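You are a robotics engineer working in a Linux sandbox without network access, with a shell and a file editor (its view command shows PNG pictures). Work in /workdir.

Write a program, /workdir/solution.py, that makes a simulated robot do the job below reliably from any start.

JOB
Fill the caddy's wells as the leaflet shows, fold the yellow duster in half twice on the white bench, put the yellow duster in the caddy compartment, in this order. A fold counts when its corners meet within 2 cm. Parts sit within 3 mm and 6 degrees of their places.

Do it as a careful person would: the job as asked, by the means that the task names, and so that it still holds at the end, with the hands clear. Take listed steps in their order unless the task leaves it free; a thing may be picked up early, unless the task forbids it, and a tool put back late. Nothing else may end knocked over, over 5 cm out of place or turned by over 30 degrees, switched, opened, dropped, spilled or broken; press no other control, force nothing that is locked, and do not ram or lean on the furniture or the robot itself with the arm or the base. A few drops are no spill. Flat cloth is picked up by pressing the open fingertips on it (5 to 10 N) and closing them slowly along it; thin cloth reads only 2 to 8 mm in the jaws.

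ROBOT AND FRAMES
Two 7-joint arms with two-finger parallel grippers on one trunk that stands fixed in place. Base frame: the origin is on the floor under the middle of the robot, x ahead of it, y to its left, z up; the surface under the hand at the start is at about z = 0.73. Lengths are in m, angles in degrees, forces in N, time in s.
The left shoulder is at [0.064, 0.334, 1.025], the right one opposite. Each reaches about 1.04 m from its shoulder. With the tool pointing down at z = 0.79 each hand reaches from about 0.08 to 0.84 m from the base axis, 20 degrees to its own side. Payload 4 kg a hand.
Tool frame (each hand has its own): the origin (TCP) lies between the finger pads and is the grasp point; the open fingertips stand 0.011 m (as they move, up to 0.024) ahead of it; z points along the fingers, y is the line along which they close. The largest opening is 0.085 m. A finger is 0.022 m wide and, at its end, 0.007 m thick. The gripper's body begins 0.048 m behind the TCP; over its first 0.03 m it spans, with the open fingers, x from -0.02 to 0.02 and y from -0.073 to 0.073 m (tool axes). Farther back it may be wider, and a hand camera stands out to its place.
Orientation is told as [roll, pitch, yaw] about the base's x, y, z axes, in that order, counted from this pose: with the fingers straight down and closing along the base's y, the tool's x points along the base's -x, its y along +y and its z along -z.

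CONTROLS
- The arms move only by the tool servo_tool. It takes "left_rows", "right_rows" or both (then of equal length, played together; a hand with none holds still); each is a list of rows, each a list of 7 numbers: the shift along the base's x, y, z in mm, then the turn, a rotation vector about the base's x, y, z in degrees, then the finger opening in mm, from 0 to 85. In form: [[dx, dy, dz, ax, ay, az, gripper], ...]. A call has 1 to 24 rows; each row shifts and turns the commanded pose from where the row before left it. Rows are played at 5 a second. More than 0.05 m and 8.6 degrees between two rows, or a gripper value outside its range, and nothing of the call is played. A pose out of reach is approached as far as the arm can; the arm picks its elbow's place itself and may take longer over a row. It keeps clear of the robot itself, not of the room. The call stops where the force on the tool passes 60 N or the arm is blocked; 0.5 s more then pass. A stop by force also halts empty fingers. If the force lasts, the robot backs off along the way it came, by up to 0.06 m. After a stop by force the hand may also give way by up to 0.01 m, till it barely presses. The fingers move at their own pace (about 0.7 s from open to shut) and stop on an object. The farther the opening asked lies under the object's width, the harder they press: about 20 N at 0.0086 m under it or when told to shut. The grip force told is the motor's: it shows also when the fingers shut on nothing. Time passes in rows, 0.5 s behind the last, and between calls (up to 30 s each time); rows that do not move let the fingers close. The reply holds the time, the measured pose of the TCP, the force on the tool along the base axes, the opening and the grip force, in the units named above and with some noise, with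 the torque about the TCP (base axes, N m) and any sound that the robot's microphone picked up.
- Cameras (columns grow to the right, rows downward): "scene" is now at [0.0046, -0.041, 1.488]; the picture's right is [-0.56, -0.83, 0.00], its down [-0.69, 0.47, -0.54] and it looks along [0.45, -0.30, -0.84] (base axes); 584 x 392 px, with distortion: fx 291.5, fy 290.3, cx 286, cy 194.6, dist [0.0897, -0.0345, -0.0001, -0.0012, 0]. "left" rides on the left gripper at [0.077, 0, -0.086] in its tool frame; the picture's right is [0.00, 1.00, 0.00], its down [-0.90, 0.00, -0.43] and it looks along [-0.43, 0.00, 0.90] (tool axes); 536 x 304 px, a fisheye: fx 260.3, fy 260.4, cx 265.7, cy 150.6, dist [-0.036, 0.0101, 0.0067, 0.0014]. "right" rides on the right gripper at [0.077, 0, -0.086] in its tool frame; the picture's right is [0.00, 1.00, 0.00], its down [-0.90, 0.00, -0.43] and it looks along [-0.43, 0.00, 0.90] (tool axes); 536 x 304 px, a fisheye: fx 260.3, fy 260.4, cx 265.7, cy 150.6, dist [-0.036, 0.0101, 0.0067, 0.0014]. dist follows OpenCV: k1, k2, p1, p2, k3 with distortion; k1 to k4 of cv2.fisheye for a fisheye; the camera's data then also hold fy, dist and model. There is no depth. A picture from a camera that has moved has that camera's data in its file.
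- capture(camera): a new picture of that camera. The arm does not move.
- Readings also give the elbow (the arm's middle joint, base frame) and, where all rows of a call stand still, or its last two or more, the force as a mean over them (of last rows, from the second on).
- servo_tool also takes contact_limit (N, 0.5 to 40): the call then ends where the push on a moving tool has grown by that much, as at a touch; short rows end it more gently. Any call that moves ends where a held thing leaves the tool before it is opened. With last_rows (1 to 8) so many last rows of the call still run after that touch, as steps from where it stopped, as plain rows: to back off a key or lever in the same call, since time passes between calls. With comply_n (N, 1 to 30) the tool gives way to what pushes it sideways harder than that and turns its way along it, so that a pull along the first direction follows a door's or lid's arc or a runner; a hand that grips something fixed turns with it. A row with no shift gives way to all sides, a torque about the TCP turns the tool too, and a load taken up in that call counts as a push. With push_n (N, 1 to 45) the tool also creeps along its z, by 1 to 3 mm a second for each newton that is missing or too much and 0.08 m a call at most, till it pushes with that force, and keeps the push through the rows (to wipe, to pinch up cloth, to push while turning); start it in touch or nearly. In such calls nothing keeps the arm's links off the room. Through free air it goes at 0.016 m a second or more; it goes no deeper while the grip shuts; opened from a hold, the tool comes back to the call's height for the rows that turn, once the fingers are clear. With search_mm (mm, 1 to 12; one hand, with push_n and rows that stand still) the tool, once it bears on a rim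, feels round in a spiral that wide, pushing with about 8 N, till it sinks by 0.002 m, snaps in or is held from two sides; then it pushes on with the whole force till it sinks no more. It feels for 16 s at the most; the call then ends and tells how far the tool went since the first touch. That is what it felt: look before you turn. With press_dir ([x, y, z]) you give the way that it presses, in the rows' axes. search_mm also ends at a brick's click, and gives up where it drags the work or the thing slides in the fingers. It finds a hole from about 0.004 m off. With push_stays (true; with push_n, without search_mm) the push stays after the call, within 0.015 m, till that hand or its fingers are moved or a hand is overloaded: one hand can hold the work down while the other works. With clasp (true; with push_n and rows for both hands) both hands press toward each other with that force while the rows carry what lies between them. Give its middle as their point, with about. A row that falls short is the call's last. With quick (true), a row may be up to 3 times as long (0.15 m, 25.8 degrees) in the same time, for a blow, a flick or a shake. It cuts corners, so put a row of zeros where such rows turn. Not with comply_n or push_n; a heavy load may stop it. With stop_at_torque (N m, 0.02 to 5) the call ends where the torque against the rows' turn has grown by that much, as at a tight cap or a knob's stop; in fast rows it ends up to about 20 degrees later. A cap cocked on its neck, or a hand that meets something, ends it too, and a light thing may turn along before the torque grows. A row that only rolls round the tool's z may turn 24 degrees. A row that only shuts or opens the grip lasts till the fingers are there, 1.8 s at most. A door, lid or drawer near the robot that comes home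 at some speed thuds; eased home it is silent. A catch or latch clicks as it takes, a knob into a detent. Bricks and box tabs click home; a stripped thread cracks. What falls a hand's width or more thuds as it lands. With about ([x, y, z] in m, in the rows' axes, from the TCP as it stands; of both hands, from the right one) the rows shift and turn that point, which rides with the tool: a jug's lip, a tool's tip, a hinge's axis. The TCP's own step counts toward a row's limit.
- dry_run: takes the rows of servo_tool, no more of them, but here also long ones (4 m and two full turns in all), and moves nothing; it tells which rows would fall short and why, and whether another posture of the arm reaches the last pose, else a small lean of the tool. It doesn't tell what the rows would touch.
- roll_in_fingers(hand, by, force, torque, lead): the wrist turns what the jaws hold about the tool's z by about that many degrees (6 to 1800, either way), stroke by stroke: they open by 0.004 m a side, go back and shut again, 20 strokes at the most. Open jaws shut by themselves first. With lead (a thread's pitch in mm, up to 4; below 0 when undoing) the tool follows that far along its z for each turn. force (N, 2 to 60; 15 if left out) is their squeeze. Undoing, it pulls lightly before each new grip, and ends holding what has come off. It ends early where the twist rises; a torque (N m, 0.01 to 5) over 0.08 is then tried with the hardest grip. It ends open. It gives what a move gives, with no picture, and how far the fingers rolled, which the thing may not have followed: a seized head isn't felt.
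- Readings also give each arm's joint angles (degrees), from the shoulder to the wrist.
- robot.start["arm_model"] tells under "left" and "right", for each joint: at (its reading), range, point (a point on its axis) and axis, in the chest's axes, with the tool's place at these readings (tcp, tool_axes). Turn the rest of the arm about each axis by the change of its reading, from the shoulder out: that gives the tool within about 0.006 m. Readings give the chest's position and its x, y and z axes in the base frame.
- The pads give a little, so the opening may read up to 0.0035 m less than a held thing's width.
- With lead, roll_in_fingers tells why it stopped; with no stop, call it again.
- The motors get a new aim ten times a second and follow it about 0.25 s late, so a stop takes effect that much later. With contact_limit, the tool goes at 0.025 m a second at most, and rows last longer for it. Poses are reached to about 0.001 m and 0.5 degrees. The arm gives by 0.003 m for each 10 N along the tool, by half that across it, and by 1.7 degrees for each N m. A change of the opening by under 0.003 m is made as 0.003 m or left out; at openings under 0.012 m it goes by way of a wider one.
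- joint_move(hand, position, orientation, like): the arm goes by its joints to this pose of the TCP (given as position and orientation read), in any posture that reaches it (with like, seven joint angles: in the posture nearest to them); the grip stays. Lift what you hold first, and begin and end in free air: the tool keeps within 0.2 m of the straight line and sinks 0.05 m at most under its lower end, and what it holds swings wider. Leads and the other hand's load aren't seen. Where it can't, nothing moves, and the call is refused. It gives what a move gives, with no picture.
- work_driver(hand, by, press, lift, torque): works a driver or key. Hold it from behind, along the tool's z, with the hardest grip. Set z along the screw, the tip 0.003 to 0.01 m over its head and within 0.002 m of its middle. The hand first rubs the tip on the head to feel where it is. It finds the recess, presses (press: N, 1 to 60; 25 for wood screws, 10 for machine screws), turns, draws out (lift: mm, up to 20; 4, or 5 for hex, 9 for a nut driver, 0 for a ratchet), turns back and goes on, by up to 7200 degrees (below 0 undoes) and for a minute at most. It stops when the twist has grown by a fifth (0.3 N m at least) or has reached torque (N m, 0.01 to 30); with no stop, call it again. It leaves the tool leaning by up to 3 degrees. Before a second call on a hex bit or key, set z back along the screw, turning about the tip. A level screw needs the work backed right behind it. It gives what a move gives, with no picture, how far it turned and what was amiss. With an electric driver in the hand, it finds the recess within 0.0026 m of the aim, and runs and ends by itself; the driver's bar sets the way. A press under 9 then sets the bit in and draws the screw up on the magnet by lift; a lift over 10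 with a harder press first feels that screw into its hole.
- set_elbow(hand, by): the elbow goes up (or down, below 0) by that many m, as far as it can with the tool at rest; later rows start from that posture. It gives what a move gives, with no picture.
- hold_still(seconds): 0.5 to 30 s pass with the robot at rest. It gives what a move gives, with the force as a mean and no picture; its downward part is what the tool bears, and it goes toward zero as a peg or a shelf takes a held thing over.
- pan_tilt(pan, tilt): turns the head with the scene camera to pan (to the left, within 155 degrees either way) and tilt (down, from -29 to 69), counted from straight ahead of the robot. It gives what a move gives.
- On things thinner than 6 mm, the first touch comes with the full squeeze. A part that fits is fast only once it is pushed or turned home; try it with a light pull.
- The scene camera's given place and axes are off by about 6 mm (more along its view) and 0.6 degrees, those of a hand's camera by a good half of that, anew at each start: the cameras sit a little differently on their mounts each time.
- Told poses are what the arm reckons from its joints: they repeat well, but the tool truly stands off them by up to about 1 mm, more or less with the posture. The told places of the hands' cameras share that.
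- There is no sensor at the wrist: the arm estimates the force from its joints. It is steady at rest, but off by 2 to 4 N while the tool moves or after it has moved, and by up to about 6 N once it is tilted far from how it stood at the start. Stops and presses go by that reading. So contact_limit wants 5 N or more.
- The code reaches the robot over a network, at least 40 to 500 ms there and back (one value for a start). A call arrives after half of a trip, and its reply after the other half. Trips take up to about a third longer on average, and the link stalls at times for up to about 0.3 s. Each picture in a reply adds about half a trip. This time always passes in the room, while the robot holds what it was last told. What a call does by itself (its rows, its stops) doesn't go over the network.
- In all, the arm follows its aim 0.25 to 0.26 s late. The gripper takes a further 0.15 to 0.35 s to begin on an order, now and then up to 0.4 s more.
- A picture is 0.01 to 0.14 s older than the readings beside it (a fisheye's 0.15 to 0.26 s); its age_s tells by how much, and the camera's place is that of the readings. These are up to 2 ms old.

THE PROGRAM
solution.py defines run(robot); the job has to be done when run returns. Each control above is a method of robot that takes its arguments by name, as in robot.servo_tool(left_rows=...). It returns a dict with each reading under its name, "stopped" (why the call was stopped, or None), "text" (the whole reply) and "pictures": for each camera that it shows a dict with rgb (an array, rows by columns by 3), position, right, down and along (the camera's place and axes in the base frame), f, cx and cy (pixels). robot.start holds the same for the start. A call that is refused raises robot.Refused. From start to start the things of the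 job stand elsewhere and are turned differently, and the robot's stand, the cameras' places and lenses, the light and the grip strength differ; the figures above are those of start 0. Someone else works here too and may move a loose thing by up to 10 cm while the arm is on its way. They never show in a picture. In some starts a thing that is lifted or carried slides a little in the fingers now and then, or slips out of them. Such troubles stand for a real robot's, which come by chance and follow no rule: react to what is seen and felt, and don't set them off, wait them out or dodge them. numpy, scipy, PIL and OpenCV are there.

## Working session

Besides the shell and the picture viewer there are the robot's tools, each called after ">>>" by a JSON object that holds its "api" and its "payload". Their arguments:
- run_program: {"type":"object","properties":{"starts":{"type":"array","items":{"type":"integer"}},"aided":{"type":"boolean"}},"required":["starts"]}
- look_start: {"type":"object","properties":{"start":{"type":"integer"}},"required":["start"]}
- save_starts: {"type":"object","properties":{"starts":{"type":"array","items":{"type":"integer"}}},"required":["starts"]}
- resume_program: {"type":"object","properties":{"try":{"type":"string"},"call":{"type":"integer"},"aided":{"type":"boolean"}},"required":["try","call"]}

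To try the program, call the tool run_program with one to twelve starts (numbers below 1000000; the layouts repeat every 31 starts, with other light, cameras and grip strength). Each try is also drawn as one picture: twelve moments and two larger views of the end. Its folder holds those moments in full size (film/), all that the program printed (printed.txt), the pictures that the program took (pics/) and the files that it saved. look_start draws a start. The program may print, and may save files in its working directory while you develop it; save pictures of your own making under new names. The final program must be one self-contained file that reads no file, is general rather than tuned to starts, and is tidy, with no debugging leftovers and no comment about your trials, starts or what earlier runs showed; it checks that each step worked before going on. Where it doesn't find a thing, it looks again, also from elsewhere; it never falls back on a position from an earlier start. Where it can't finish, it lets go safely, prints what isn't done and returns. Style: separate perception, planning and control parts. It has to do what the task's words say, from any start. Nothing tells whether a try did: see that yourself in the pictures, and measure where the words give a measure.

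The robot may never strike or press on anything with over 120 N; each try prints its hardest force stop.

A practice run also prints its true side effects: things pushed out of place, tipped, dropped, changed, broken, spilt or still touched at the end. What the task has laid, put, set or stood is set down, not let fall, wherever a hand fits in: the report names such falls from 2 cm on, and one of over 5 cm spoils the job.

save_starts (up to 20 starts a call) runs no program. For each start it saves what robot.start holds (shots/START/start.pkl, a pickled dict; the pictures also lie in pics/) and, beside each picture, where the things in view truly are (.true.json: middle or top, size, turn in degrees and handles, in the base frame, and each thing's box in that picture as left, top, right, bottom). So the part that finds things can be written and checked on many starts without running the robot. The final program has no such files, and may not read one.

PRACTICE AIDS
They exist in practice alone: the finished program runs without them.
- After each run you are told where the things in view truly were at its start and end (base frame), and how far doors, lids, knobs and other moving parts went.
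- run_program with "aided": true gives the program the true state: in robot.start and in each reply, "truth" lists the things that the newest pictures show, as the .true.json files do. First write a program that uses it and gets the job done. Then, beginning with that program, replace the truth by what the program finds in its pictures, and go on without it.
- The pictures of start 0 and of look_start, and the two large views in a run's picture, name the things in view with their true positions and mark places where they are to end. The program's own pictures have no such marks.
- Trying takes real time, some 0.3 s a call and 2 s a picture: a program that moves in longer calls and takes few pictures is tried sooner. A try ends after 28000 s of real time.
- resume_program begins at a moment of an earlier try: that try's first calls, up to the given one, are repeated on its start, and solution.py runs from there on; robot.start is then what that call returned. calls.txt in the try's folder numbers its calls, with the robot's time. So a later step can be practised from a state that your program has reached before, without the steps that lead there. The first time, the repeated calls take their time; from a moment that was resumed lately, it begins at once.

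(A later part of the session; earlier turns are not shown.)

```bash
cd /workdir && ls && ls src exp tmp | head -150 && wc -l src/*.py && cat build.sh && cat src/00_head.py src/10_geometry.py src/20_hand.py src/30_things.py
```

```text
build.sh
exp
pics
runs
shots
solution.py
src
start0
tmp
exp:
b2.py
base.py
dbg.py
e1.py
e10.py
e11.py
e12.py
e13.py
e14.py
e15.py
e16.py
e17.py
e18.py
e19.py
e2.py
e3.py
e4.py
e5.py
e6.py
e7.py
e8.py
e9.py
lib.py
s1.py

src:
00_head.py
10_geometry.py
20_hand.py
30_things.py
40_view.py
50_scene.py
55_parts.py
70_route.py
80_rig.py

tmp:
a.png
b.png
ba.py
c.png
cad.py
cal23.py
cam.py
cl.py
dev.py
fake.py
fing.py
lay.py
lay2.py
leaf.py
m.png
m23.pkl
mont.py
plan.py
prof.py
r2.sh
rel.sh
t.py
tab.py
wg.sh
   10 src/00_head.py
   96 src/10_geometry.py
   91 src/20_hand.py
   66 src/30_things.py
  189 src/40_view.py
   95 src/50_scene.py
  129 src/55_parts.py
  102 src/70_route.py
  115 src/80_rig.py
  893 total
#!/bin/bash
# usage: build.sh [extra files appended]
cd /workdir
python3 - "$@" <<'P'
import sys,glob
parts=[open(f).read().strip('\n') for f in sorted(glob.glob('src/*.py'))+sys.argv[1:]]
open('solution.py','w').write('\n\n\n'.join(parts)+'\n')
P
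python3 -c "import ast;ast.parse(open('/workdir/solution.py').read())" && wc -l solution.py
"""Fill the caddy's wells as the leaflet shows, fold the duster twice and stow it."""

import copy
import functools
from collections import namedtuple

import cv2
import numpy as np
from scipy import ndimage, optimize
from scipy.spatial.transform import Rotation
# --------------------------------------------------------------------------------------
# Geometry
# --------------------------------------------------------------------------------------

UP = np.array([0.0, 0.0, 1.0])
Pose = namedtuple("Pose", "p R")


def unit(v):
    v = np.asarray(v, float)
    return v / np.maximum(np.linalg.norm(v, axis=-1, keepdims=True), 1e-12)


def length(v):
    return np.linalg.norm(v, axis=-1)


def level(point, height=0.0):
    """The same place at another height."""
    point = np.asarray(point, float)
    return np.concatenate([point[..., :2], np.full(point.shape[:-1] + (1,), height)], axis=-1)


def wrap(angle):
    return (angle + np.pi) % (2 * np.pi) - np.pi


def heading(v):
    return np.arctan2(v[1], v[0])


def along(angle):
    return np.stack([np.cos(angle), np.sin(angle), np.zeros_like(angle)], axis=-1)


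def turn(vector):
    return Rotation.from_rotvec(vector).as_matrix()


def turn_vector(R):
    return Rotation.from_matrix(R).as_rotvec()


def upright(x, y, z, yaw):
    return Pose(np.array([x, y, z], float), turn(UP * yaw))


def place(frame, local):
    """Points of a frame, told in the frame that it stands in."""
    return frame.p + np.asarray(local, float) @ frame.R.T


def local_to(frame, points):
    return (np.asarray(points, float) - frame.p) @ frame.R


def compose(outer, inner):
    return Pose(place(outer, inner.p), outer.R @ inner.R)


def inverse(frame):
    return Pose(-frame.p @ frame.R, frame.R.T)


def moved(pose, by):
    return Pose(pose.p + by, pose.R)


def lattice(*axes):
    """All points of a grid, the first axis running down the rows."""
    return np.stack(np.meshgrid(*map(np.atleast_1d, axes), indexing="ij"), axis=-1).squeeze()


def circle(centre, radius, count):
    """Points and tangents of a level circle, anticlockwise from above."""
    spokes = along(np.linspace(0, 2 * np.pi, count, endpoint=False))
    return centre + radius * spokes, np.cross(UP, spokes)


def segment(start, end, count):
    start, end = np.asarray(start, float), np.asarray(end, float)
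    shares = (np.arange(count)[:, None] + 0.5) / count
    return start + shares * (end - start), np.tile(unit(end - start), (count, 1))


def polygon(corners, count):
    return joined(segment(a, b, count) for a, b in zip(corners, np.roll(corners, -1, axis=0)))


def rectangle(x_range, y_range, z=0.0):
    (x0, x1), (y0, y1) = x_range, y_range
    return np.array([[x0, y0, z], [x1, y0, z], [x1, y1, z], [x0, y1, z]])


def joined(curves):
    return tuple(np.concatenate(column) for column in zip(*curves))
# --------------------------------------------------------------------------------------
# The robot's shape and reach
# --------------------------------------------------------------------------------------

HANDS = ("left", "right")
OTHER = {"left": "right", "right": "left"}
SHOULDER = {"left": np.array([0.06, 0.33, 1.025]), "right": np.array([0.06, -0.33, 1.025])}
WRIST_BACK = 0.31
STRETCH = (0.28, 0.703)
ROLL_LIMIT = np.radians(158)
WIDE_OPEN = 0.085
FINGER_HALF_WIDTH = 0.011
FINGER_THICKNESS = 0.007


def fingertip(opening):
    """How far the fingertips stand ahead of the TCP."""
    return np.sqrt(0.0575 ** 2 - (opening / 2 - 0.0057) ** 2) - 0.033


def hand_links(opening):
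    """The hand as four-sided prisms in the tool frame, each as two faces of four corners."""
    y, z = opening / 2, fingertip(opening)
    swing = np.arcsin((y - 0.0057) / 0.0575)
    ky, kz = 0.0306 + 0.0317 * np.sin(swing + 1.0), -0.0835 + 0.0317 * np.cos(swing + 1.0)
    finger = [
        (0.011, [(y, z), (y + 0.007, z), (y + 0.007, z - 0.04), (y, z - 0.04)]),
        (0.008, [(y, z - 0.006), (y + 0.012, z - 0.006), (y + 0.017, z - 0.04), (y, z - 0.04)]),
        (0.014, [(y + 0.002, z - 0.038), (y + 0.029, z - 0.043), (y + 0.029, z - 0.058), (y + 0.002, z - 0.058)]),
        (0.014, [(y + 0.020, z - 0.055), (y + 0.031, z - 0.046), (ky + 0.008, kz + 0.003), (ky - 0.006, kz - 0.006)]),
        (0.020, [(y + 0.001, z - 0.039), (y + 0.014, z - 0.042), (0.024, -0.080), (0.005, -0.074)]),
    ]
    links = [[[(x, side * v, w) for v, w in section] for x in (-half, half)]
             for half, section in finger for side in (-1, 1)]
    blocks = [((-0.038, 0.038), 0.043, -0.066), ((0.03, 0.105), 0.027, -0.06)]
    links += [[rectangle(xs, (-half, half), w) for w in (front, -0.13)] for xs, half, front in blocks]
    return np.array(links)


@functools.lru_cache(maxsize=None)
def hand_skin(opening):
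    """Points on the hand and the wrist, close enough together that no part fits between them."""
    points = [circle(UP * z, 0.048, 18)[0] for z in np.arange(-0.13, -0.37, -0.03)]
    for one, other in hand_links(opening):
        for k in range(4):
            for a, b in ((one[k], one[k - 1]), (other[k], other[k - 1]), (one[k], other[k]), (one[k], other[k - 1])):
                points.append(np.linspace(a, b, int(length(b - a) / 0.011) + 2))
    return np.unique(np.concatenate(points).round(4), axis=0)


def tool_frame(side, tilt=0.0):
    """Fingers down with the camera toward `side`; a positive tilt (degrees) points them that way too."""
    x, tilt = unit(level(side)), np.radians(tilt)
    return np.column_stack([x * np.cos(tilt) + UP * np.sin(tilt), np.cross(x, UP),
                            x * np.sin(tilt) - UP * np.cos(tilt)])


def swing_and_twist(R):
    """The turn that leans the tool out of the vertical, and the heading of its camera."""
    axis = np.cross(-UP, R[:, 2])
    swing = unit(axis) * np.arctan2(length(axis), -R[2, 2])
    return swing, heading(turn(-swing) @ R[:, 0])


def shoulder_to_wrist(hand, pose):
    return pose.p - WRIST_BACK * pose.R[:, 2] - SHOULDER[hand]


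def wrist_roll(hand, pose):
    return wrap(swing_and_twist(pose.R)[1] - heading(shoulder_to_wrist(hand, pose)))


def in_reach(hand, pose):
    return STRETCH[0] <= length(shoulder_to_wrist(hand, pose)) <= STRETCH[1]


def can_take(hand, pose):
    return in_reach(hand, pose) and abs(wrist_roll(hand, pose)) < ROLL_LIMIT


def leaned_into_reach(hand, point, R, local=(0.0, 0.0, 0.0)):
    """The pose that puts a point of the tool on `point`, leaning from R no more than the reach asks."""
    pose = Pose(point - R @ local, R)
    arm = shoulder_to_wrist(hand, pose)
    axis = unit(np.cross(R[:, 2], arm)) * (1 if length(arm) > STRETCH[1] else -1)
    for lean in np.radians(np.arange(0.5, 60, 0.5)):
        if in_reach(hand, pose):
            break
        leaned = turn(axis * lean) @ R
        pose = Pose(point - leaned @ local, leaned)
    return pose
# --------------------------------------------------------------------------------------
# The things of the job. Each has a frame with x toward its back, y to its left and z up.
# Colours are told as shares of the bench's white.
# --------------------------------------------------------------------------------------

BENCH_TOP = 0.73
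BENCH_DEPTH, BENCH_WIDTH = 0.60, 0.73
BOARD_TOP = BENCH_TOP + 0.009

CADDY_TOP = BOARD_TOP + 0.026
CADDY_FLOOR = CADDY_TOP - 0.020
CADDY_SIDE = 0.24
COMPARTMENT = ((-0.112, 0.0604), (-0.112, 0.112))
Well = namedtuple("Well", "centre radius")
WELLS = [Well(np.array([0.0921, y, 0.0]), radius) for y, radius in
         ((0.090, 0.0205), (0.038, 0.0155), (-0.010, 0.0155), (-0.054, 0.0135), (-0.096, 0.0115))]
WOOD = (0.80, 0.62, 0.44)

LEAFLET_WIDTH, LEAFLET_HEIGHT, LEAFLET_LEAN = 0.42, 0.30, np.radians(28)
PLAN_SIDE, PLAN_CENTRE = 0.092, (-0.153, 0.063)
PLAN_BROWN = (0.60, 0.44, 0.29)

DUSTER_SIDE = 0.25
YELLOW = (0.92, 0.76, 0.28)

WHITE, CHARCOAL, STEEL, PURPLE = (0.9, 0.9, 0.9), (0.24, 0.24, 0.25), (0.62, 0.62, 0.6), (0.5, 0.33, 0.52)
ORANGE, BLUE, GREEN = (0.86, 0.45, 0.15), (0.22, 0.35, 0.62), (0.15, 0.29, 0.2)
RED, BRISTLE = (0.5, 0.15, 0.15), (0.4, 0.32, 0.26)

# A part is round. Its frame stands on the middle of its foot, with the label toward -x.
# profile: (radius, height) from the foot up; bands: (up to this height, colour); label: (from, to, colour);
# grip: the height of the TCP on it.
Part = namedtuple("Part", "name profile bands label grip")
BOTTLE = ((0.015, 0.0), (0.015, 0.052), (0.0082, 0.062), (0.0082, 0.076))
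PARTS = (
    Part("green wax pot", ((0.020, 0.0), (0.020, 0.032), (0.0205, 0.0322), (0.0205, 0.043)),
         ((0.032, GREEN), (1.0, CHARCOAL)), (0.010, 0.0256, WHITE), 0.047),
    Part("orange polish bottle", BOTTLE, ((1.0, ORANGE),), (0.022, 0.040, WHITE), 0.050),
    Part("blue polish bottle", BOTTLE, ((1.0, BLUE),), (0.022, 0.040, WHITE), 0.050),
    Part("white swab tube", ((0.013, 0.0), (0.013, 0.0685)), ((1.0, WHITE),), (0.0425, 0.045, PURPLE), 0.052),
    Part("red buffing brush", ((0.011, 0.0), (0.011, 0.047), (0.013, 0.067), (0.011, 0.072)),
         ((0.039, RED), (0.047, STEEL), (1.0, BRISTLE)), None, 0.050),
)
LABEL_ARC = np.radians(144)


def height_of(part):
    return part.profile[-1][1]


def radius_of(part, height=None):
    """The part's radius at a height, or else its largest."""
    radii, heights = np.transpose(part.profile)
    return radii.max() if height is None else np.interp(height, heights, radii, left=0.0, right=0.0)


def colour_of(part, height):
    return next(colour for top, colour in part.bands if height <= top)


@functools.lru_cache(maxsize=None)
def part_skin(part, spacing=0.0025):
    heights = np.linspace(0, height_of(part), int(height_of(part) / spacing) + 1)
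    rings = [(z, radius_of(part, z)) for z in heights]
    rings += [(z, r) for z in heights[[0, -1]] for r in np.arange(0, radius_of(part, z), spacing)]
    return np.concatenate([circle(UP * z, r, int(2 * np.pi * r / spacing) + 1)[0] for z, r in rings])
```

```bash
cd /workdir && cat src/40_view.py src/50_scene.py
```

```text
# --------------------------------------------------------------------------------------
# Perception: pictures and edges
# --------------------------------------------------------------------------------------

class View:
    """A white-balanced picture with its camera. Pixels that show the hand are not valid."""

    def __init__(self, picture, tool=None, opening=0.0, mount=(0.0,) * 6):
        u, _, v = np.linalg.svd(np.array([picture["right"], picture["down"], picture["along"]], float).T)
        self.told = Pose(np.array(picture["position"], float), u @ v)
        self.focal = np.array([picture["f"], picture.get("fy", picture["f"])])
        self.centre = np.array([picture["cx"], picture["cy"]])
        self.distortion = np.array(picture.get("dist", (0.0,) * 5), float)
        self.fisheye = picture.get("model") == "fisheye"
        self.tool, self.opening = tool, opening
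        self.camera = self.mounted(mount).camera
        rgb = np.asarray(picture["rgb"], np.float32)
        self.valid = self._valid_pixels(rgb)
        colour = rgb / self._white(rgb)
        self.colour = np.where(rgb > 250, colour.max(axis=2, keepdims=True), colour)

    def _valid_pixels(self, rgb):
        valid = (cv2.blur(rgb.max(axis=2), (3, 3)) > 6).astype(np.uint8)
        if self.tool is not None:
            for link in hand_links(self.opening)[:-2]:
                faces = [polygon(face, 12)[0] for face in link] + [link.reshape(-1, 3)]
                pixels = self.project(place(self.tool, np.concatenate(faces)))
                cv2.fillConvexPoly(valid, cv2.convexHull(np.round(pixels).astype(np.int32)), 0)
        return cv2.erode(valid, np.ones((7, 7), np.uint8), borderValue=0).astype(np.float32)

    def _white(self, rgb):
        """The colour of the brightest surfaces, with its tint taken from where they aren't overexposed."""
        def brightest(pixels):
            darkest = pixels.min(axis=1)
            low, high = np.percentile(darkest, [96, 99.5])
            return np.median(pixels[(darkest >= low) & (darkest <= high)], axis=0)

        pixels = cv2.blur(rgb, (5, 5))[self.valid > 0][::5]
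        white = brightest(pixels[pixels.max(axis=1) < 240])
        return white * np.max(brightest(pixels) / white)

    def mounted(self, mount):
        """The same picture, with the camera shifted and turned on its mount by these six values."""
        view = copy.copy(self)
        view.camera = compose(self.told, Pose(np.array(mount[:3]), turn(mount[3:])))
        return view

    def project(self, points):
        x, y, z = np.moveaxis(local_to(self.camera, points), -1, 0)
        if self.fisheye:
            radius = np.hypot(x, y) + 1e-12
            angle = np.arctan2(radius, z)
            gain = angle * np.polyval([*self.distortion[3::-1], 1.0], angle ** 2) / radius
            return np.stack([x * gain, y * gain], axis=-1) * self.focal + self.centre
        depth = np.maximum(z, 0.4 * np.hypot(x, y) + 1e-6)
        x, y = x / depth, y / depth
        k1, k2, p1, p2, k3 = self.distortion
        square = x * x + y * y
        gain = np.polyval([k3, k2, k1, 1.0], np.minimum(square, 1.8))
        bent = [x * gain + 2 * p1 * x * y + p2 * (square + 2 * x * x),
                y * gain + 2 * p2 * x * y + p1 * (square + 2 * y * y)]
        return np.stack(bent, axis=-1) * self.focal + self.centre

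    def at(self, image, pixels):
        """An image of this view, read between its pixels."""
        rows = pixels.astype(np.float32).reshape(len(pixels), -1, 2)
        values = cv2.remap(image, rows, None, cv2.INTER_LINEAR)
        return values.reshape(pixels.shape[:-1] + image.shape[2:])

    def sample(self, image, points):
        """An image of this view at points of the room, and whether the view shows them."""
        pixels = self.project(points)
        return self.at(image, pixels), self.at(self.valid, pixels) > 0.99


Outline = namedtuple("Outline", "view points tangents change")
Fit = namedtuple("Fit", "values share scatter")


def placed_outline(view, frame, curve, change=None):
    """A curve of a thing, with the inside on its left as seen; `change` is the colour step outward."""
    return Outline(view, place(frame, curve[0]), curve[1] @ frame.R.T, change)


def find_edges(outline, reach):
    """For each point of an outline: the edge nearby, the way across it and how clear it is."""
    view = outline.view
    pixels = view.project(outline.points)
    forward = unit(view.project(outline.points + 1e-4 * outline.tangents) - pixels)
    outward = np.column_stack([-forward[:, 1], forward[:, 0]])
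    offsets = np.arange(-reach - 1.5, reach + 1.51, 0.5)
    spots = (pixels[:, None, None] + offsets[:, None, None] * outward[:, None, None]
             + np.array([-1.0, 0.0, 1.0])[:, None] * forward[:, None, None])
    profile = view.at(view.colour, spots).mean(axis=2)
    slope = ndimage.gaussian_filter1d(profile, 1.2, axis=1, order=1, mode="nearest") * 2
    slope = length(slope) if outline.change is None else slope @ unit(outline.change)
    slope = slope[:, 2:-2] * (view.at(view.valid, spots[:, 2:-2, 1]) > 0.99)
    offsets = offsets[2:-2]
    before, here, after = slope[:, :-2], slope[:, 1:-1], slope[:, 2:]
    peaks = (here > before) & (here >= after) & (before != 0) & (after != 0)
    best = np.argmax(peaks * here * np.exp(-0.5 * (offsets[1:-1] / reach) ** 2), axis=1)
    before, here, after, peak = (a[np.arange(len(best)), best] for a in (before, here, after, peaks))
    offset = offsets[1:-1][best] + 0.25 * (after - before) / np.maximum(2 * here - before - after, 1e-6) * peak
    clarity = np.clip((here * peak - 0.008) / 0.04, 0, 1)
    return pixels + offset[:, None] * outward, outward, clarity, view.at(view.valid, pixels) > 0.99


def fit_outlines(model, guess, spread, reaches=(6, 3, 2, 2)):
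    """The values, about `spread` from the guess, for which the model's outlines lie on edges."""
    guess, spread = np.array(guess, float), np.array(spread, float)
    values = guess.copy()
    for reach in reaches:
        edges, outward, clarity, shown = joined(find_edges(outline, reach) for outline in model(values))

        def misses(trial):
            pixels = np.concatenate([outline.view.project(outline.points) for outline in model(trial)])
            return np.sum((pixels - edges) * outward, axis=1)

        miss = misses(values)
        slopes = np.column_stack([(misses(values + step) - miss) * 100 for step in np.diag(spread / 100)])
        step = np.zeros(len(values))
        for _ in range(6):
            weighted = slopes.T * clarity / (1 + ((miss + slopes @ step) / (0.25 * reach)) ** 2) ** 2
            step = -np.linalg.solve(weighted @ slopes + np.eye(len(step)), weighted @ miss + (values - guess) / spread)
        values += step * spread
        miss += slopes @ step
    hits = (abs(miss) < 1.0) & (clarity > 0.1)
    return Fit(values, hits.sum() / max(shown.sum(), 20), np.sqrt(np.sum(miss[hits] ** 2) / max(hits.sum(), 1)))


def tint(colour):
    """Brightness and two axes of hue, on a scale of ratios."""
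    return np.log(np.asarray(colour, np.float32) + 0.06) @ np.float32(
        [[1 / 3, 0.707, 0.408], [1 / 3, -0.707, 0.408], [1 / 3, 0.0, -0.816]])


def likeness(colours, reference, shade=0.35):
    """From 0 to 1: how well colours match a reference, allowing for shading and for the camera."""
    wanted = tint(reference)
    strength, hue = length(wanted[1:]), unit(wanted[1:] + 1e-6)
    off = tint(colours) - wanted
    return np.exp(-0.5 * ((off[..., 0] / shade) ** 2
                          + (off[..., 1:] @ hue / (0.05 + 0.22 * strength)) ** 2
                          + (off[..., 1:] @ [-hue[1], hue[0]] / (0.05 + 0.06 * strength)) ** 2)).astype(np.float32)


class Grid:
    """A level grid of square cells over part of a frame."""

    def __init__(self, frame, x_range, y_range, cell):
        self.frame, self.cell = Pose(level(frame.p), frame.R), cell
        self.corner = np.array([x_range[0], y_range[0]])
        self.local = lattice(np.arange(*x_range, cell), np.arange(*y_range, cell), 0.0)
        self.points = place(self.frame, self.local)
        self.shape = self.points.shape[:2]

    def cells(self, points):
        index = np.round((local_to(self.frame, points)[..., :2] - self.corner) / self.cell).astype(int)
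        return tuple(np.moveaxis(np.clip(index, 0, np.array(self.shape) - 1), -1, 0))

    def paint(self, views, images, height, unseen=0.0):
        """The mean of the views' images over the plane at this height."""
        total, count = np.zeros(self.shape, np.float32), np.zeros(self.shape, np.float32)
        for view, image in zip(views, images):
            values, shown = view.sample(image, self.points + UP * height)
            total += values * shown
            count += shown
        return np.where(count > 0, total / np.maximum(count, 1), unseen).astype(np.float32)

    def match(self, layer, marks, weights, yaw=0.0):
        """For a pattern of weighted marks set on each cell in turn, its sum over the layer."""
        offsets = np.round((marks @ turn(UP * yaw).T @ self.frame.R)[:, :2] / self.cell).astype(int)
        half = abs(offsets).max()
        kernel = np.zeros((2 * half + 1,) * 2, np.float32)
        np.add.at(kernel, tuple((offsets + half).T), weights)
        return cv2.filter2D(layer, -1, kernel, borderType=cv2.BORDER_REPLICATE)

    def best(self, scores):
        """Of score maps keyed by yaw, the highest score with its place and yaw."""
        yaw = max(scores, key=lambda key: scores[key].max())
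        cell = np.unravel_index(np.argmax(scores[yaw]), self.shape)
        return float(scores[yaw][cell]), self.points[cell], yaw


def contrast_marks(curve, gap):
    """Marks that score the step down from just inside a level curve to just outside it."""
    points, tangents = curve
    outward = np.cross(tangents, UP) * gap
    return np.concatenate([points - outward, points + outward]), np.repeat([1.0, -1.0], len(points)) / len(points)
# --------------------------------------------------------------------------------------
# Perception: bench, leaflet and caddy
# --------------------------------------------------------------------------------------

ROBOT = upright(0.0, 0.0, 0.0, 0.0)


def bench_rim():
    """The bench's left, near and right edges."""
    a, b, c, d = rectangle((-BENCH_DEPTH / 2, BENCH_DEPTH / 2 - 0.08), (-BENCH_WIDTH / 2, BENCH_WIDTH / 2))
    return joined([segment(c, d, 50), segment(d, a, 70), segment(a, b, 50)])


def refine_bench(views, bench, reaches=(5, 3, 2)):
    def model(v):
        return [placed_outline(view, upright(v[0], v[1], BENCH_TOP, v[2]), bench_rim(), (-1, -1, -1)) for view in views]

    fit = fit_outlines(model, [*bench.p[:2], heading(bench.R[:, 0])], (0.01, 0.01, 0.03), reaches)
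    return upright(*fit.values[:2], BENCH_TOP, fit.values[2]), fit


def find_bench(views):
    grid = Grid(ROBOT, (-0.2, 1.4), (-1.1, 1.1), 0.008)
    whiteness = grid.paint(views, [np.clip(view.colour.min(axis=2), 0.4, 0.9) for view in views], BENCH_TOP, 0.5)
    marks = contrast_marks(bench_rim(), 0.016)
    score, middle, yaw = grid.best({yaw: grid.match(whiteness, *marks, yaw) for yaw in np.radians(np.arange(-90, 91, 2))})
    return refine_bench(views, upright(*middle[:2], BENCH_TOP, yaw)) if score > 0.12 else None


def caddy_outlines(view, caddy, empty):
    """The caddy's top edges, with the rims of the wells that are empty."""
    half = (-CADDY_SIDE / 2, CADDY_SIDE / 2)
    hollows = [circle(WELLS[k].centre, WELLS[k].radius, 40) for k in empty] + [polygon(rectangle(*COMPARTMENT), 15)]
    return [placed_outline(view, caddy, joined(hollows), WOOD), placed_outline(view, caddy, polygon(rectangle(half, half), 20))]


def refine_caddy(views, caddy, empty, reaches=(6, 3, 2, 2)):
    def model(v):
        return [line for view in views for line in caddy_outlines(view, upright(v[0], v[1], CADDY_TOP, v[2]), empty)]

    fit = fit_outlines(model, [*caddy.p[:2], heading(caddy.R[:, 0])], (0.005, 0.005, 0.03), reaches)
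    return upright(*fit.values[:2], CADDY_TOP, fit.values[2]), fit


def find_caddy(views, bench):
    """The wooden square on the bench, turned so that its dark wells lie at its back."""
    grid = Grid(bench, (-0.45, 0.35), (-0.5, 0.5), 0.004)
    wood = grid.paint(views, [likeness(view.colour, WOOD) for view in views], CADDY_TOP)
    squares = [polygon(rectangle((-half, half), (-half, half)), 30)[0] for half in (0.03, 0.07, 0.113, 0.13, 0.15)]
    weights = np.repeat([0.25, 0.25, 0.5, -0.5, -0.25], 120) / 120
    score, middle, yaw = grid.best({yaw: grid.match(wood, np.concatenate(squares), weights, yaw)
                                    for yaw in np.radians(np.arange(0, 90, 3))})
    if score < 0.25:
        return None
    grid = Grid(upright(*middle, yaw), (-0.14, 0.14), (-0.14, 0.14), 0.002)
    darkness = -grid.paint(views, [np.clip(view.colour[..., 0], 0.45, 0.85) for view in views], CADDY_TOP, 0.7)
    marks = contrast_marks(joined(circle(well.centre, well.radius - 0.002, 24) for well in WELLS), 0.006)
    near = length(grid.local) < 0.015
    _, middle, yaw = grid.best({yaw: grid.match(darkness, *marks, yaw) * near for yaw in yaw + np.arange(4) * np.pi / 2})
    return upright(*middle[:2], CADDY_TOP, yaw)


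def on_leaflet(left, up):
    """Points of the leaflet's face in its frame, whose origin is the middle of its foot."""
    left, up = np.broadcast_arrays(left, up)
    return np.stack([up * np.sin(LEAFLET_LEAN), left, up * np.cos(LEAFLET_LEAN)], axis=-1)


def plan_rim():
    corners = rectangle((-0.5, 0.5), (-0.5, 0.5)) * PLAN_SIDE
    return polygon(on_leaflet(PLAN_CENTRE[0] + corners[:, 1], PLAN_CENTRE[1] + corners[:, 0]), 12)


def refine_leaflet(views, leaflet):
    def model(v):
        return [placed_outline(view, upright(v[0], v[1], BENCH_TOP, v[2]), plan_rim(), WHITE) for view in views]

    fit = fit_outlines(model, [*leaflet.p[:2], heading(leaflet.R[:, 0])], (0.01, 0.01, 0.01), (5, 3, 2))
    return upright(*fit.values[:2], BENCH_TOP, fit.values[2]), fit


def find_leaflet(views, bench):
    """The leaflet, by the brown square on it that shows the filled caddy from above."""
    spots = place(bench, lattice(np.arange(-0.02, 0.2, 0.006), np.arange(-0.15, 0.2, 0.006), 0.0))
    ring = polygon(rectangle((-1, 1), (-1, 1)), 5)[0] * PLAN_SIDE / 2
    total = np.zeros(spots.shape[:2])
    for view in views:
        brown = likeness(view.colour, PLAN_BROWN, 0.15)
        for scale, weight in ((0.4, 0.5), (0.85, 0.5), (1.2, -1.0)):
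            marks = on_leaflet(PLAN_CENTRE[0] + scale * ring[:, 1], PLAN_CENTRE[1] + scale * ring[:, 0]) @ bench.R.T
            values, shown = view.sample(brown, spots[:, :, None] + marks)
            total += weight * (values * shown).mean(axis=2)
    if total.max() < 0.3:
        return None
    return refine_leaflet(views, Pose(spots[np.unravel_index(np.argmax(total), total.shape)], bench.R))
```

```bash
cd /workdir && cat src/55_parts.py src/70_route.py src/80_rig.py
```

```text
# --------------------------------------------------------------------------------------
# Perception: the parts
# --------------------------------------------------------------------------------------

def unhidden(part, eye, points):
    """Which points of a part's surface the part itself doesn't hide from an eye in its frame."""
    rays = points[:, None] + unit(eye - points)[:, None] * np.arange(0.002, 0.06, 0.002)[:, None]
    return np.all(length(rays[..., :2]) >= radius_of(part, rays[..., 2]) - 0.0002, axis=1)


def part_edges(part, eye):
    """The rims and flanks of a part that make edges, seen from an eye in its frame."""
    profile = np.array([(0.0, 0.0), *part.profile, (0.0, height_of(part))])
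    spokes = along(np.linspace(0, 2 * np.pi, 48, endpoint=False))
    curves, facing = [], []
    for (r0, z0), (r1, z1) in zip(profile, profile[1:]):
        facing.append((z1 - z0) * (spokes @ eye - r0) > (r1 - r0) * (eye[2] - z0))
        if z1 - z0 > 0.003 and 0 < facing[-1].sum() < len(spokes):
            grazing = (r0 + (r1 - r0) / (z1 - z0) * (eye[2] - z0)) / length(eye[:2])
            for spoke in along(heading(eye) + np.arccos(grazing) * np.array([-1, 1])):
                curves.append(segment(r0 * spoke + UP * z0, r1 * spoke + UP * z1, int((z1 - z0) / 0.002)))
    for (r, z), below, above in zip(part.profile, facing, facing[1:]):
        shows = (below | above) if z == height_of(part) else (below != above)
        curves.append((UP * z + r * spokes[shows], np.cross(UP, spokes[shows])))
    points, tangents = joined(curves)
    keep = unhidden(part, eye, points)
    return points[keep], tangents[keep]


def views_of(views, point, most=6):
    """The nearest of the views that show a point."""
    showing = [view for view in views if view.sample(view.valid, point[None])[1][0]]
    return sorted(showing, key=lambda view: length(view.camera.p - point))[:most]


def refine_part(views, part, pose, spread, axes=np.eye(3), reaches=(5, 3, 2, 2)):
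    """The part's pose near a guess. `spread` gives its shifts along and its turns about the axes."""
    middle = UP * height_of(part) / 2
    curves = [part_edges(part, local_to(pose, view.camera.p)) for view in views]

    def posed(v):
        R = turn(axes @ v[3:]) @ pose.R
        return Pose(place(pose, middle) + axes @ v[:3] - R @ middle, R)

    def model(v):
        frame = posed(v)
        return [placed_outline(view, frame, curve) for view, curve in zip(views, curves)]

    fit = fit_outlines(model, np.zeros(6), spread, reaches)
    return posed(fit.values), fit


def colour_agreement(views, part, pose):
    """From 0 to 1: how well the colours where the part would show are the part's."""
    heights = np.linspace(0.004, height_of(part) - 0.002, 14)
    rings = [(*circle(UP * z, radius_of(part, z), 16), z) for z in heights]
    points, tangents = joined(ring[:2] for ring in rings)
    normals = np.cross(tangents, UP)
    lid = circle(UP * height_of(part), 0.6 * part.profile[-1][0], 16)[0]
    points, normals = np.vstack([points, lid]), np.vstack([normals, np.tile(UP, (16, 1))])
    total = weight = 0.0
    for view in views:
        eye = local_to(pose, view.camera.p)
        colours, shown = view.sample(view.colour, place(pose, points))
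        facing = np.maximum(np.sum(unit(eye - points) * normals, axis=1) - 0.1, 0) * shown * unhidden(part, eye, points)
        match, foot = np.zeros(len(points)), 0.0
        for top, colour in part.bands:
            band = (points[:, 2] > foot) & (points[:, 2] <= top)
            match[band], foot = likeness(colours[band], colour, 0.5), top
        if part.label:
            facing *= (points[:, 2] < part.label[0] - 0.003) | (points[:, 2] > part.label[1] + 0.003)
        total, weight = total + match @ facing, weight + facing.sum()
    return total / max(weight, 1.0)


def is_lying(pose):
    return pose.R[2, 2] < 0.7


def lying_pose(part, middle, yaw, support):
    R = turn(UP * yaw) @ turn([0.0, np.pi / 2, 0.0])
    return Pose(level(middle, support + radius_of(part)) - R[:, 2] * height_of(part) / 2, R)


def peaks(score, count, apart):
    """The cells of the highest peaks of a map."""
    rows, columns = np.nonzero(score == ndimage.maximum_filter(score, apart))
    order = np.argsort(-score[rows, columns])[:count]
    return list(zip(rows[order], columns[order]))


def part_guesses(views, part, grid, free):
    """Likely poses of a part, standing or lying, on the free cells of a grid."""
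    radius, height, support = radius_of(part), height_of(part), (BENCH_TOP + BOARD_TOP) / 2
    if part.bands[0][1] == WHITE:
        images = {WHITE: [np.clip(view.colour.min(axis=2), 0.6, 1.2) * 3 for view in views]}
        rim = contrast_marks(circle(np.zeros(3), radius, 32), 0.004)
        standing = np.max([grid.match(grid.paint(views, images[WHITE], z + height, 2.4), *rim)
                           for z in (BENCH_TOP, BOARD_TOP)], axis=0)
    else:
        images = {colour: [likeness(view.colour, colour, 0.5) for view in views] for _, colour in part.bands}
        standing = sum(grid.match(grid.paint(views, images[colour_of(part, z)], support + z),
                                  circle(np.zeros(3), 0.7 * radius_of(part, z), 12)[0], np.ones(12))
                       for z in np.linspace(0.1, 1.0, 5) * height)
    guesses = [upright(*grid.points[cell][:2], support, 0.0) for cell in peaks(np.where(free, standing, -9), 3, 9)]
    layers = {colour: grid.paint(views, images[colour], support + radius, np.median(images[colour][0])) for colour in images}
    yaws = np.radians(np.arange(0, 360, 15))
    lying = np.zeros((len(yaws), *grid.shape))
    for colour, layer in layers.items():
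        heights = np.array([z for z in np.linspace(0.002, height - 0.002, 24) if colour_of(part, z) == colour])
        marks = np.concatenate([np.column_stack([heights - height / 2, side * (radius_of(part, heights) + out), 0 * heights])
                                for out in (-0.006, 0.005) for side in (-1, 1)])
        lying += [grid.match(layer, marks, np.repeat([1.0, -1.0], 2 * len(heights)), yaw) for yaw in yaws]
    for cell in peaks(np.where(free, lying.max(axis=0), -9), 2, 15):
        yaw = yaws[np.argmax(lying[(slice(None), *cell)])]
        guesses += [lying_pose(part, grid.points[cell], yaw + flip, support) for flip in (0, np.pi)]
    return guesses


def check_part(views, part, guess):
    """The guess refined on the views that show it, and from 0 to 1 how sure that is the part."""
    views = views_of(views, place(guess, UP * height_of(part) / 2))
    if not views:
        return guess, 0.0
    pose = guess
    for reaches in ((6, 4), (3, 2, 2)):
        spread = (0.004, 0.004, 0.003, 0.02, 0.02, 0.1) if is_lying(pose) else (0.004, 0.004, 0.003, 0.08, 0.08, 1e-4)
        pose, fit = refine_part(views, part, pose, spread, reaches=reaches)
    return pose, fit.share * np.sqrt(colour_agreement(views, part, pose))
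# --------------------------------------------------------------------------------------
# Planning: free space and routes
# --------------------------------------------------------------------------------------

ROW_SHIFT, ROW_TURN = 0.04, np.radians(8)
TRAVEL_MARGIN = 0.012


class Terrain:
    """How high everything on and around the bench stands, with a margin around each thing."""

    def __init__(self, scene, margin, without=None):
        self.grid = Grid(scene.bench, (-0.5, 0.35), (-0.5, 0.5), 0.003)
        self.margin = margin
        self.height = np.full(self.grid.shape, BENCH_TOP, np.float32)
        x, y, _ = np.moveaxis(local_to(scene.leaflet, self.grid.points), -1, 0)
        slope = BENCH_TOP + (x + margin + 0.01) / np.tan(LEAFLET_LEAN)
        self._raise((y < LEAFLET_WIDTH / 2 + margin + 0.006), np.minimum(slope, BENCH_TOP + LEAFLET_HEIGHT))
        self._raise(self.grid.local[..., 0] > BENCH_DEPTH / 2 - 0.03 - margin, 3.0)
        x, y, _ = np.moveaxis(local_to(scene.caddy, self.grid.points), -1, 0)
        (x0, x1), (y0, y1) = np.array(COMPARTMENT) + [margin, -margin]
        hollow = (x0 < x) & (x < x1) & (y0 < y) & (y < y1)
        self._raise(np.maximum(abs(x), abs(y)) < CADDY_SIDE / 2 + margin, np.where(hollow, CADDY_FLOOR, CADDY_TOP + margin))
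        for part, pose in scene.parts.items():
            if part is not without:
                self._add_part(part, pose)
        if not scene.surveyed:
            self._raise(True, CADDY_FLOOR + 0.08 + margin)

    def _raise(self, where, height):
        self.height = np.maximum(self.height, np.where(where, height, 0.0))

    def _add_part(self, part, pose):
        points = place(pose, part_skin(part))
        tops = np.zeros(self.grid.shape, np.float32)
        np.maximum.at(tops, self.grid.cells(points), points[:, 2] + self.margin)
        size = 2 * max(round(self.margin / self.grid.cell), 1) + 1
        self._raise(True, cv2.dilate(tops, cv2.getStructuringElement(cv2.MORPH_ELLIPSE, (size, size))))

    def lift(self, pose, skin):
        """How far these points of a tool at this pose must rise to be clear; below 0 if they are."""
        points = place(pose, skin)
        return float(np.max(self.height[self.grid.cells(points)] - points[:, 2]))


def turning(hand, start, goal, joint):
    """The tool's axes from share 0 to share 1 of a move, the way round that spares the last joint."""
    (swing, twist), (end_swing, end_twist) = swing_and_twist(start.R), swing_and_twist(goal.R)
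    roll = joint + wrap(wrist_roll(hand, start) - joint)
    bearing = wrap(heading(shoulder_to_wrist(hand, goal)) - heading(shoulder_to_wrist(hand, start)))
    by = wrist_roll(hand, goal) - roll + bearing
    if abs(wrap(by)) < 0.4:
        by = wrap(by)
    return (lambda share: turn(swing + (end_swing - swing) * share) @ tool_frame(along(twist + by * share)),
            np.hypot(length(end_swing - swing), by))


def in_rows(poses, step=ROW_SHIFT):
    """The way through these nearby poses, after the first, cut into rows."""
    rows = []
    for a, b in zip(poses, poses[1:]):
        by = turn_vector(b.R @ a.R.T)
        count = int(max(length(b.p - a.p) / step, length(by) / ROW_TURN) / 1.04) + 1
        rows += [Pose(a.p + (b.p - a.p) * share, turn(by * share) @ a.R) for share in np.arange(1, count + 1) / count]
    return rows


def route(terrain, hand, start, goal, skin, joint):
    """Up, across and down from start to goal, as low and as directly as the terrain allows."""
    axes, angle = turning(hand, start, goal, joint)
    inward = -terrain.grid.frame.R[:, 0]
    aside = np.cross(UP, unit(level(goal.p - start.p) + 1e-6))
    middle = (start.p + goal.p) / 2
    options = []
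    for via in [middle, middle + 0.07 * aside, middle - 0.07 * aside, middle + 0.2 * inward,
                start.p + 0.12 * inward, goal.p + 0.12 * inward, start.p + 0.25 * inward, goal.p + 0.25 * inward]:
        marks = np.cumsum([0.0, length(via - start.p) + 1e-6, length(goal.p - via) + 1e-6])
        count = int(max(marks[2] / ROW_SHIFT, angle / ROW_TURN)) + 1
        shares = np.linspace(0, 1, 2 * count + 1)
        points = np.column_stack([np.interp(shares * marks[2], marks, xs) for xs in zip(start.p, via, goal.p)])
        poses = [leaned_into_reach(hand, point, axes(share)) for point, share in zip(points, shares)]
        lifts = ndimage.maximum_filter1d([max(terrain.lift(pose, skin), 0.0) for pose in poses], 5)
        options.append((0.01 * count + 0.2 * marks[2] + 4 * lifts.max(), lifts[::2], poses[::2]))
        if lifts.max() <= max(lifts[0], lifts[-1]) < 0.1:
            break
    _, lifts, poses = min(options, key=lambda option: option[0])
    if lifts.max() > 0.35:
        return None
    across = [leaned_into_reach(hand, pose.p + UP * lift, pose.R) for pose, lift in zip(poses, lifts)]
    rise = [start] + [moved(start, UP * lifts[0])] * (2 if lifts[0] > 0.002 else 0)
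    fall = [moved(goal, UP * lifts[-1])] * (2 if lifts[-1] > 0.002 else 0) + [goal]
    return in_rows(rise + across[1:-1] + fall)


def parking(hand, bench):
    """A pose out to the hand's own side, well away from the wall behind the bench."""
    side = 1 if hand == "left" else -1
    for bearing in np.radians(np.arange(70, -30, -10)) * side:
        point = level(SHOULDER[hand] + 0.33 * along(bearing), 1.0)
        if local_to(bench, point)[0] < 0.06:
            break
    return Pose(point, tool_frame(along(bearing - side * 1.4)))
# --------------------------------------------------------------------------------------
# Control: the arms and their cameras
# --------------------------------------------------------------------------------------

MOST_ROWS = 24
DOWN = [0.0, 0.0, -1.0]


class Setback(Exception):
    """A step did not work; the message tells which."""


class Rig:
    """Both arms, with what they read and what they were last told."""

    def __init__(self, robot):
        self.robot = robot
        self._read(robot.start)
        self.aim = dict(self.pose)
        self.opening = {hand: min(self.width(hand), WIDE_OPEN) for hand in HANDS}
        self.mount = {hand: np.zeros(6) for hand in HANDS}
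        self.at_rest = True

    def _read(self, reply):
        self.reply = reply
        self.pose = {hand: Pose(np.array(reply[hand + "_position"]),
                                Rotation.from_euler("xyz", reply[hand + "_orientation"], degrees=True).as_matrix()
                                * [-1.0, 1.0, -1.0]) for hand in HANDS}

    def width(self, hand):
        return self.reply[hand + "_gripper_width"]

    def force(self, hand):
        return np.array(self.reply[hand + "_ft_force"])

    def last_joint(self, hand):
        return np.radians(self.reply[hand + "_joint angles"][6]) * (-1 if hand == "left" else 1)

    def wait(self, seconds=0.5):
        self._read(self.robot.hold_still(seconds=seconds))

    def rest(self):
        """Waits until neither the arms nor the fingers move."""
        for _ in range(6):
            if self.at_rest:
                break
            before = {hand: (self.pose[hand], self.width(hand)) for hand in HANDS}
            self.wait()
            self.at_rest = all(length(self.pose[hand].p - pose.p) < 0.0008 and abs(self.width(hand) - width) < 0.0005
                               and length(turn_vector(self.pose[hand].R @ pose.R.T)) < 0.006
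                               for hand, (pose, width) in before.items())

    def settle(self, *hands):
        """In free air: takes the poses reached as the ones to go on from."""
        self.rest()
        self.aim.update({hand: self.pose[hand] for hand in hands})

    def view_of(self, camera, picture):
        if camera not in HANDS:
            return View(picture)
        return View(picture, self.pose[camera], self.width(camera), self.mount[camera])

    def look(self, camera):
        self.rest()
        return self.view_of(camera, self.robot.capture(camera=camera)["pictures"][camera])

    def _rows(self, hand, track):
        lasts = [self.aim[hand]] + [pose for pose, _ in track]
        return [np.r_[(pose.p - last.p) * 1000, np.degrees(turn_vector(pose.R @ last.R.T)), opening * 1000].tolist()
                for last, (pose, opening) in zip(lasts, track)]

    def _astray(self, hands):
        return any(length(self.pose[hand].p - self.aim[hand].p) > 0.009
                   or length(turn_vector(self.pose[hand].R @ self.aim[hand].R.T)) > 0.08 for hand in hands)

    def play(self, tracks, **options):
        """Plays lists of (pose, opening) by hand, and tells why they were stopped, if they were."""
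        for first in range(0, max(map(len, tracks.values())), MOST_ROWS):
            piece = {hand: (track + track[-1:] * MOST_ROWS * 4)[first:min(first + MOST_ROWS, max(map(len, tracks.values())))]
                     for hand, track in tracks.items()}
            self._read(self.robot.servo_tool(**{hand + "_rows": self._rows(hand, piece[hand]) for hand in piece}, **options))
            self.at_rest = False
            for hand in piece:
                self.aim[hand], self.opening[hand] = piece[hand][-1]
            stopped = self.reply["stopped"]
            if not stopped and "push_n" not in options and self._astray(tracks):
                self.rest()
                stopped = "the arm fell short" if self._astray(tracks) else None
            if stopped:
                self.aim.update({hand: self.pose[hand] for hand in tracks})
                return stopped
        return None

    def follow(self, ways, opening=None, **options):
        """Plays lists of poses by hand, with one more row at the end for the arm to catch up."""
        return self.play({hand: [(pose, self.opening[hand] if opening is None else opening) for pose in way + way[-1:]]
                          for hand, way in ways.items()}, **options)

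    def move(self, goals, step=ROW_SHIFT, opening=None, **options):
        """Straight to nearby poses."""
        return self.follow({hand: in_rows([self.aim[hand], goal], step) for hand, goal in goals.items()}, opening, **options)

    def shift(self, hands, by, step=ROW_SHIFT, **options):
        return self.move({hand: moved(self.aim[hand], by) for hand in hands}, step, **options)

    def grip(self, hands, opening, rows=2, **options):
        return self.play({hand: [(self.aim[hand], opening)] * rows for hand in hands}, **options)

    def would_reach(self, ways):
        """Whether the robot expects to follow these lists of poses from where it stands."""
        count = max(map(len, ways.values()))
        picks = np.unique(np.linspace(0, count - 1, MOST_ROWS).round().astype(int))
        rows = {hand + "_rows": self._rows(hand, [(way[min(k, len(way) - 1)], self.opening[hand]) for k in picks])
                for hand, way in ways.items()}
        return not any("would fall short" in key for key in self.robot.dry_run(**rows))
```

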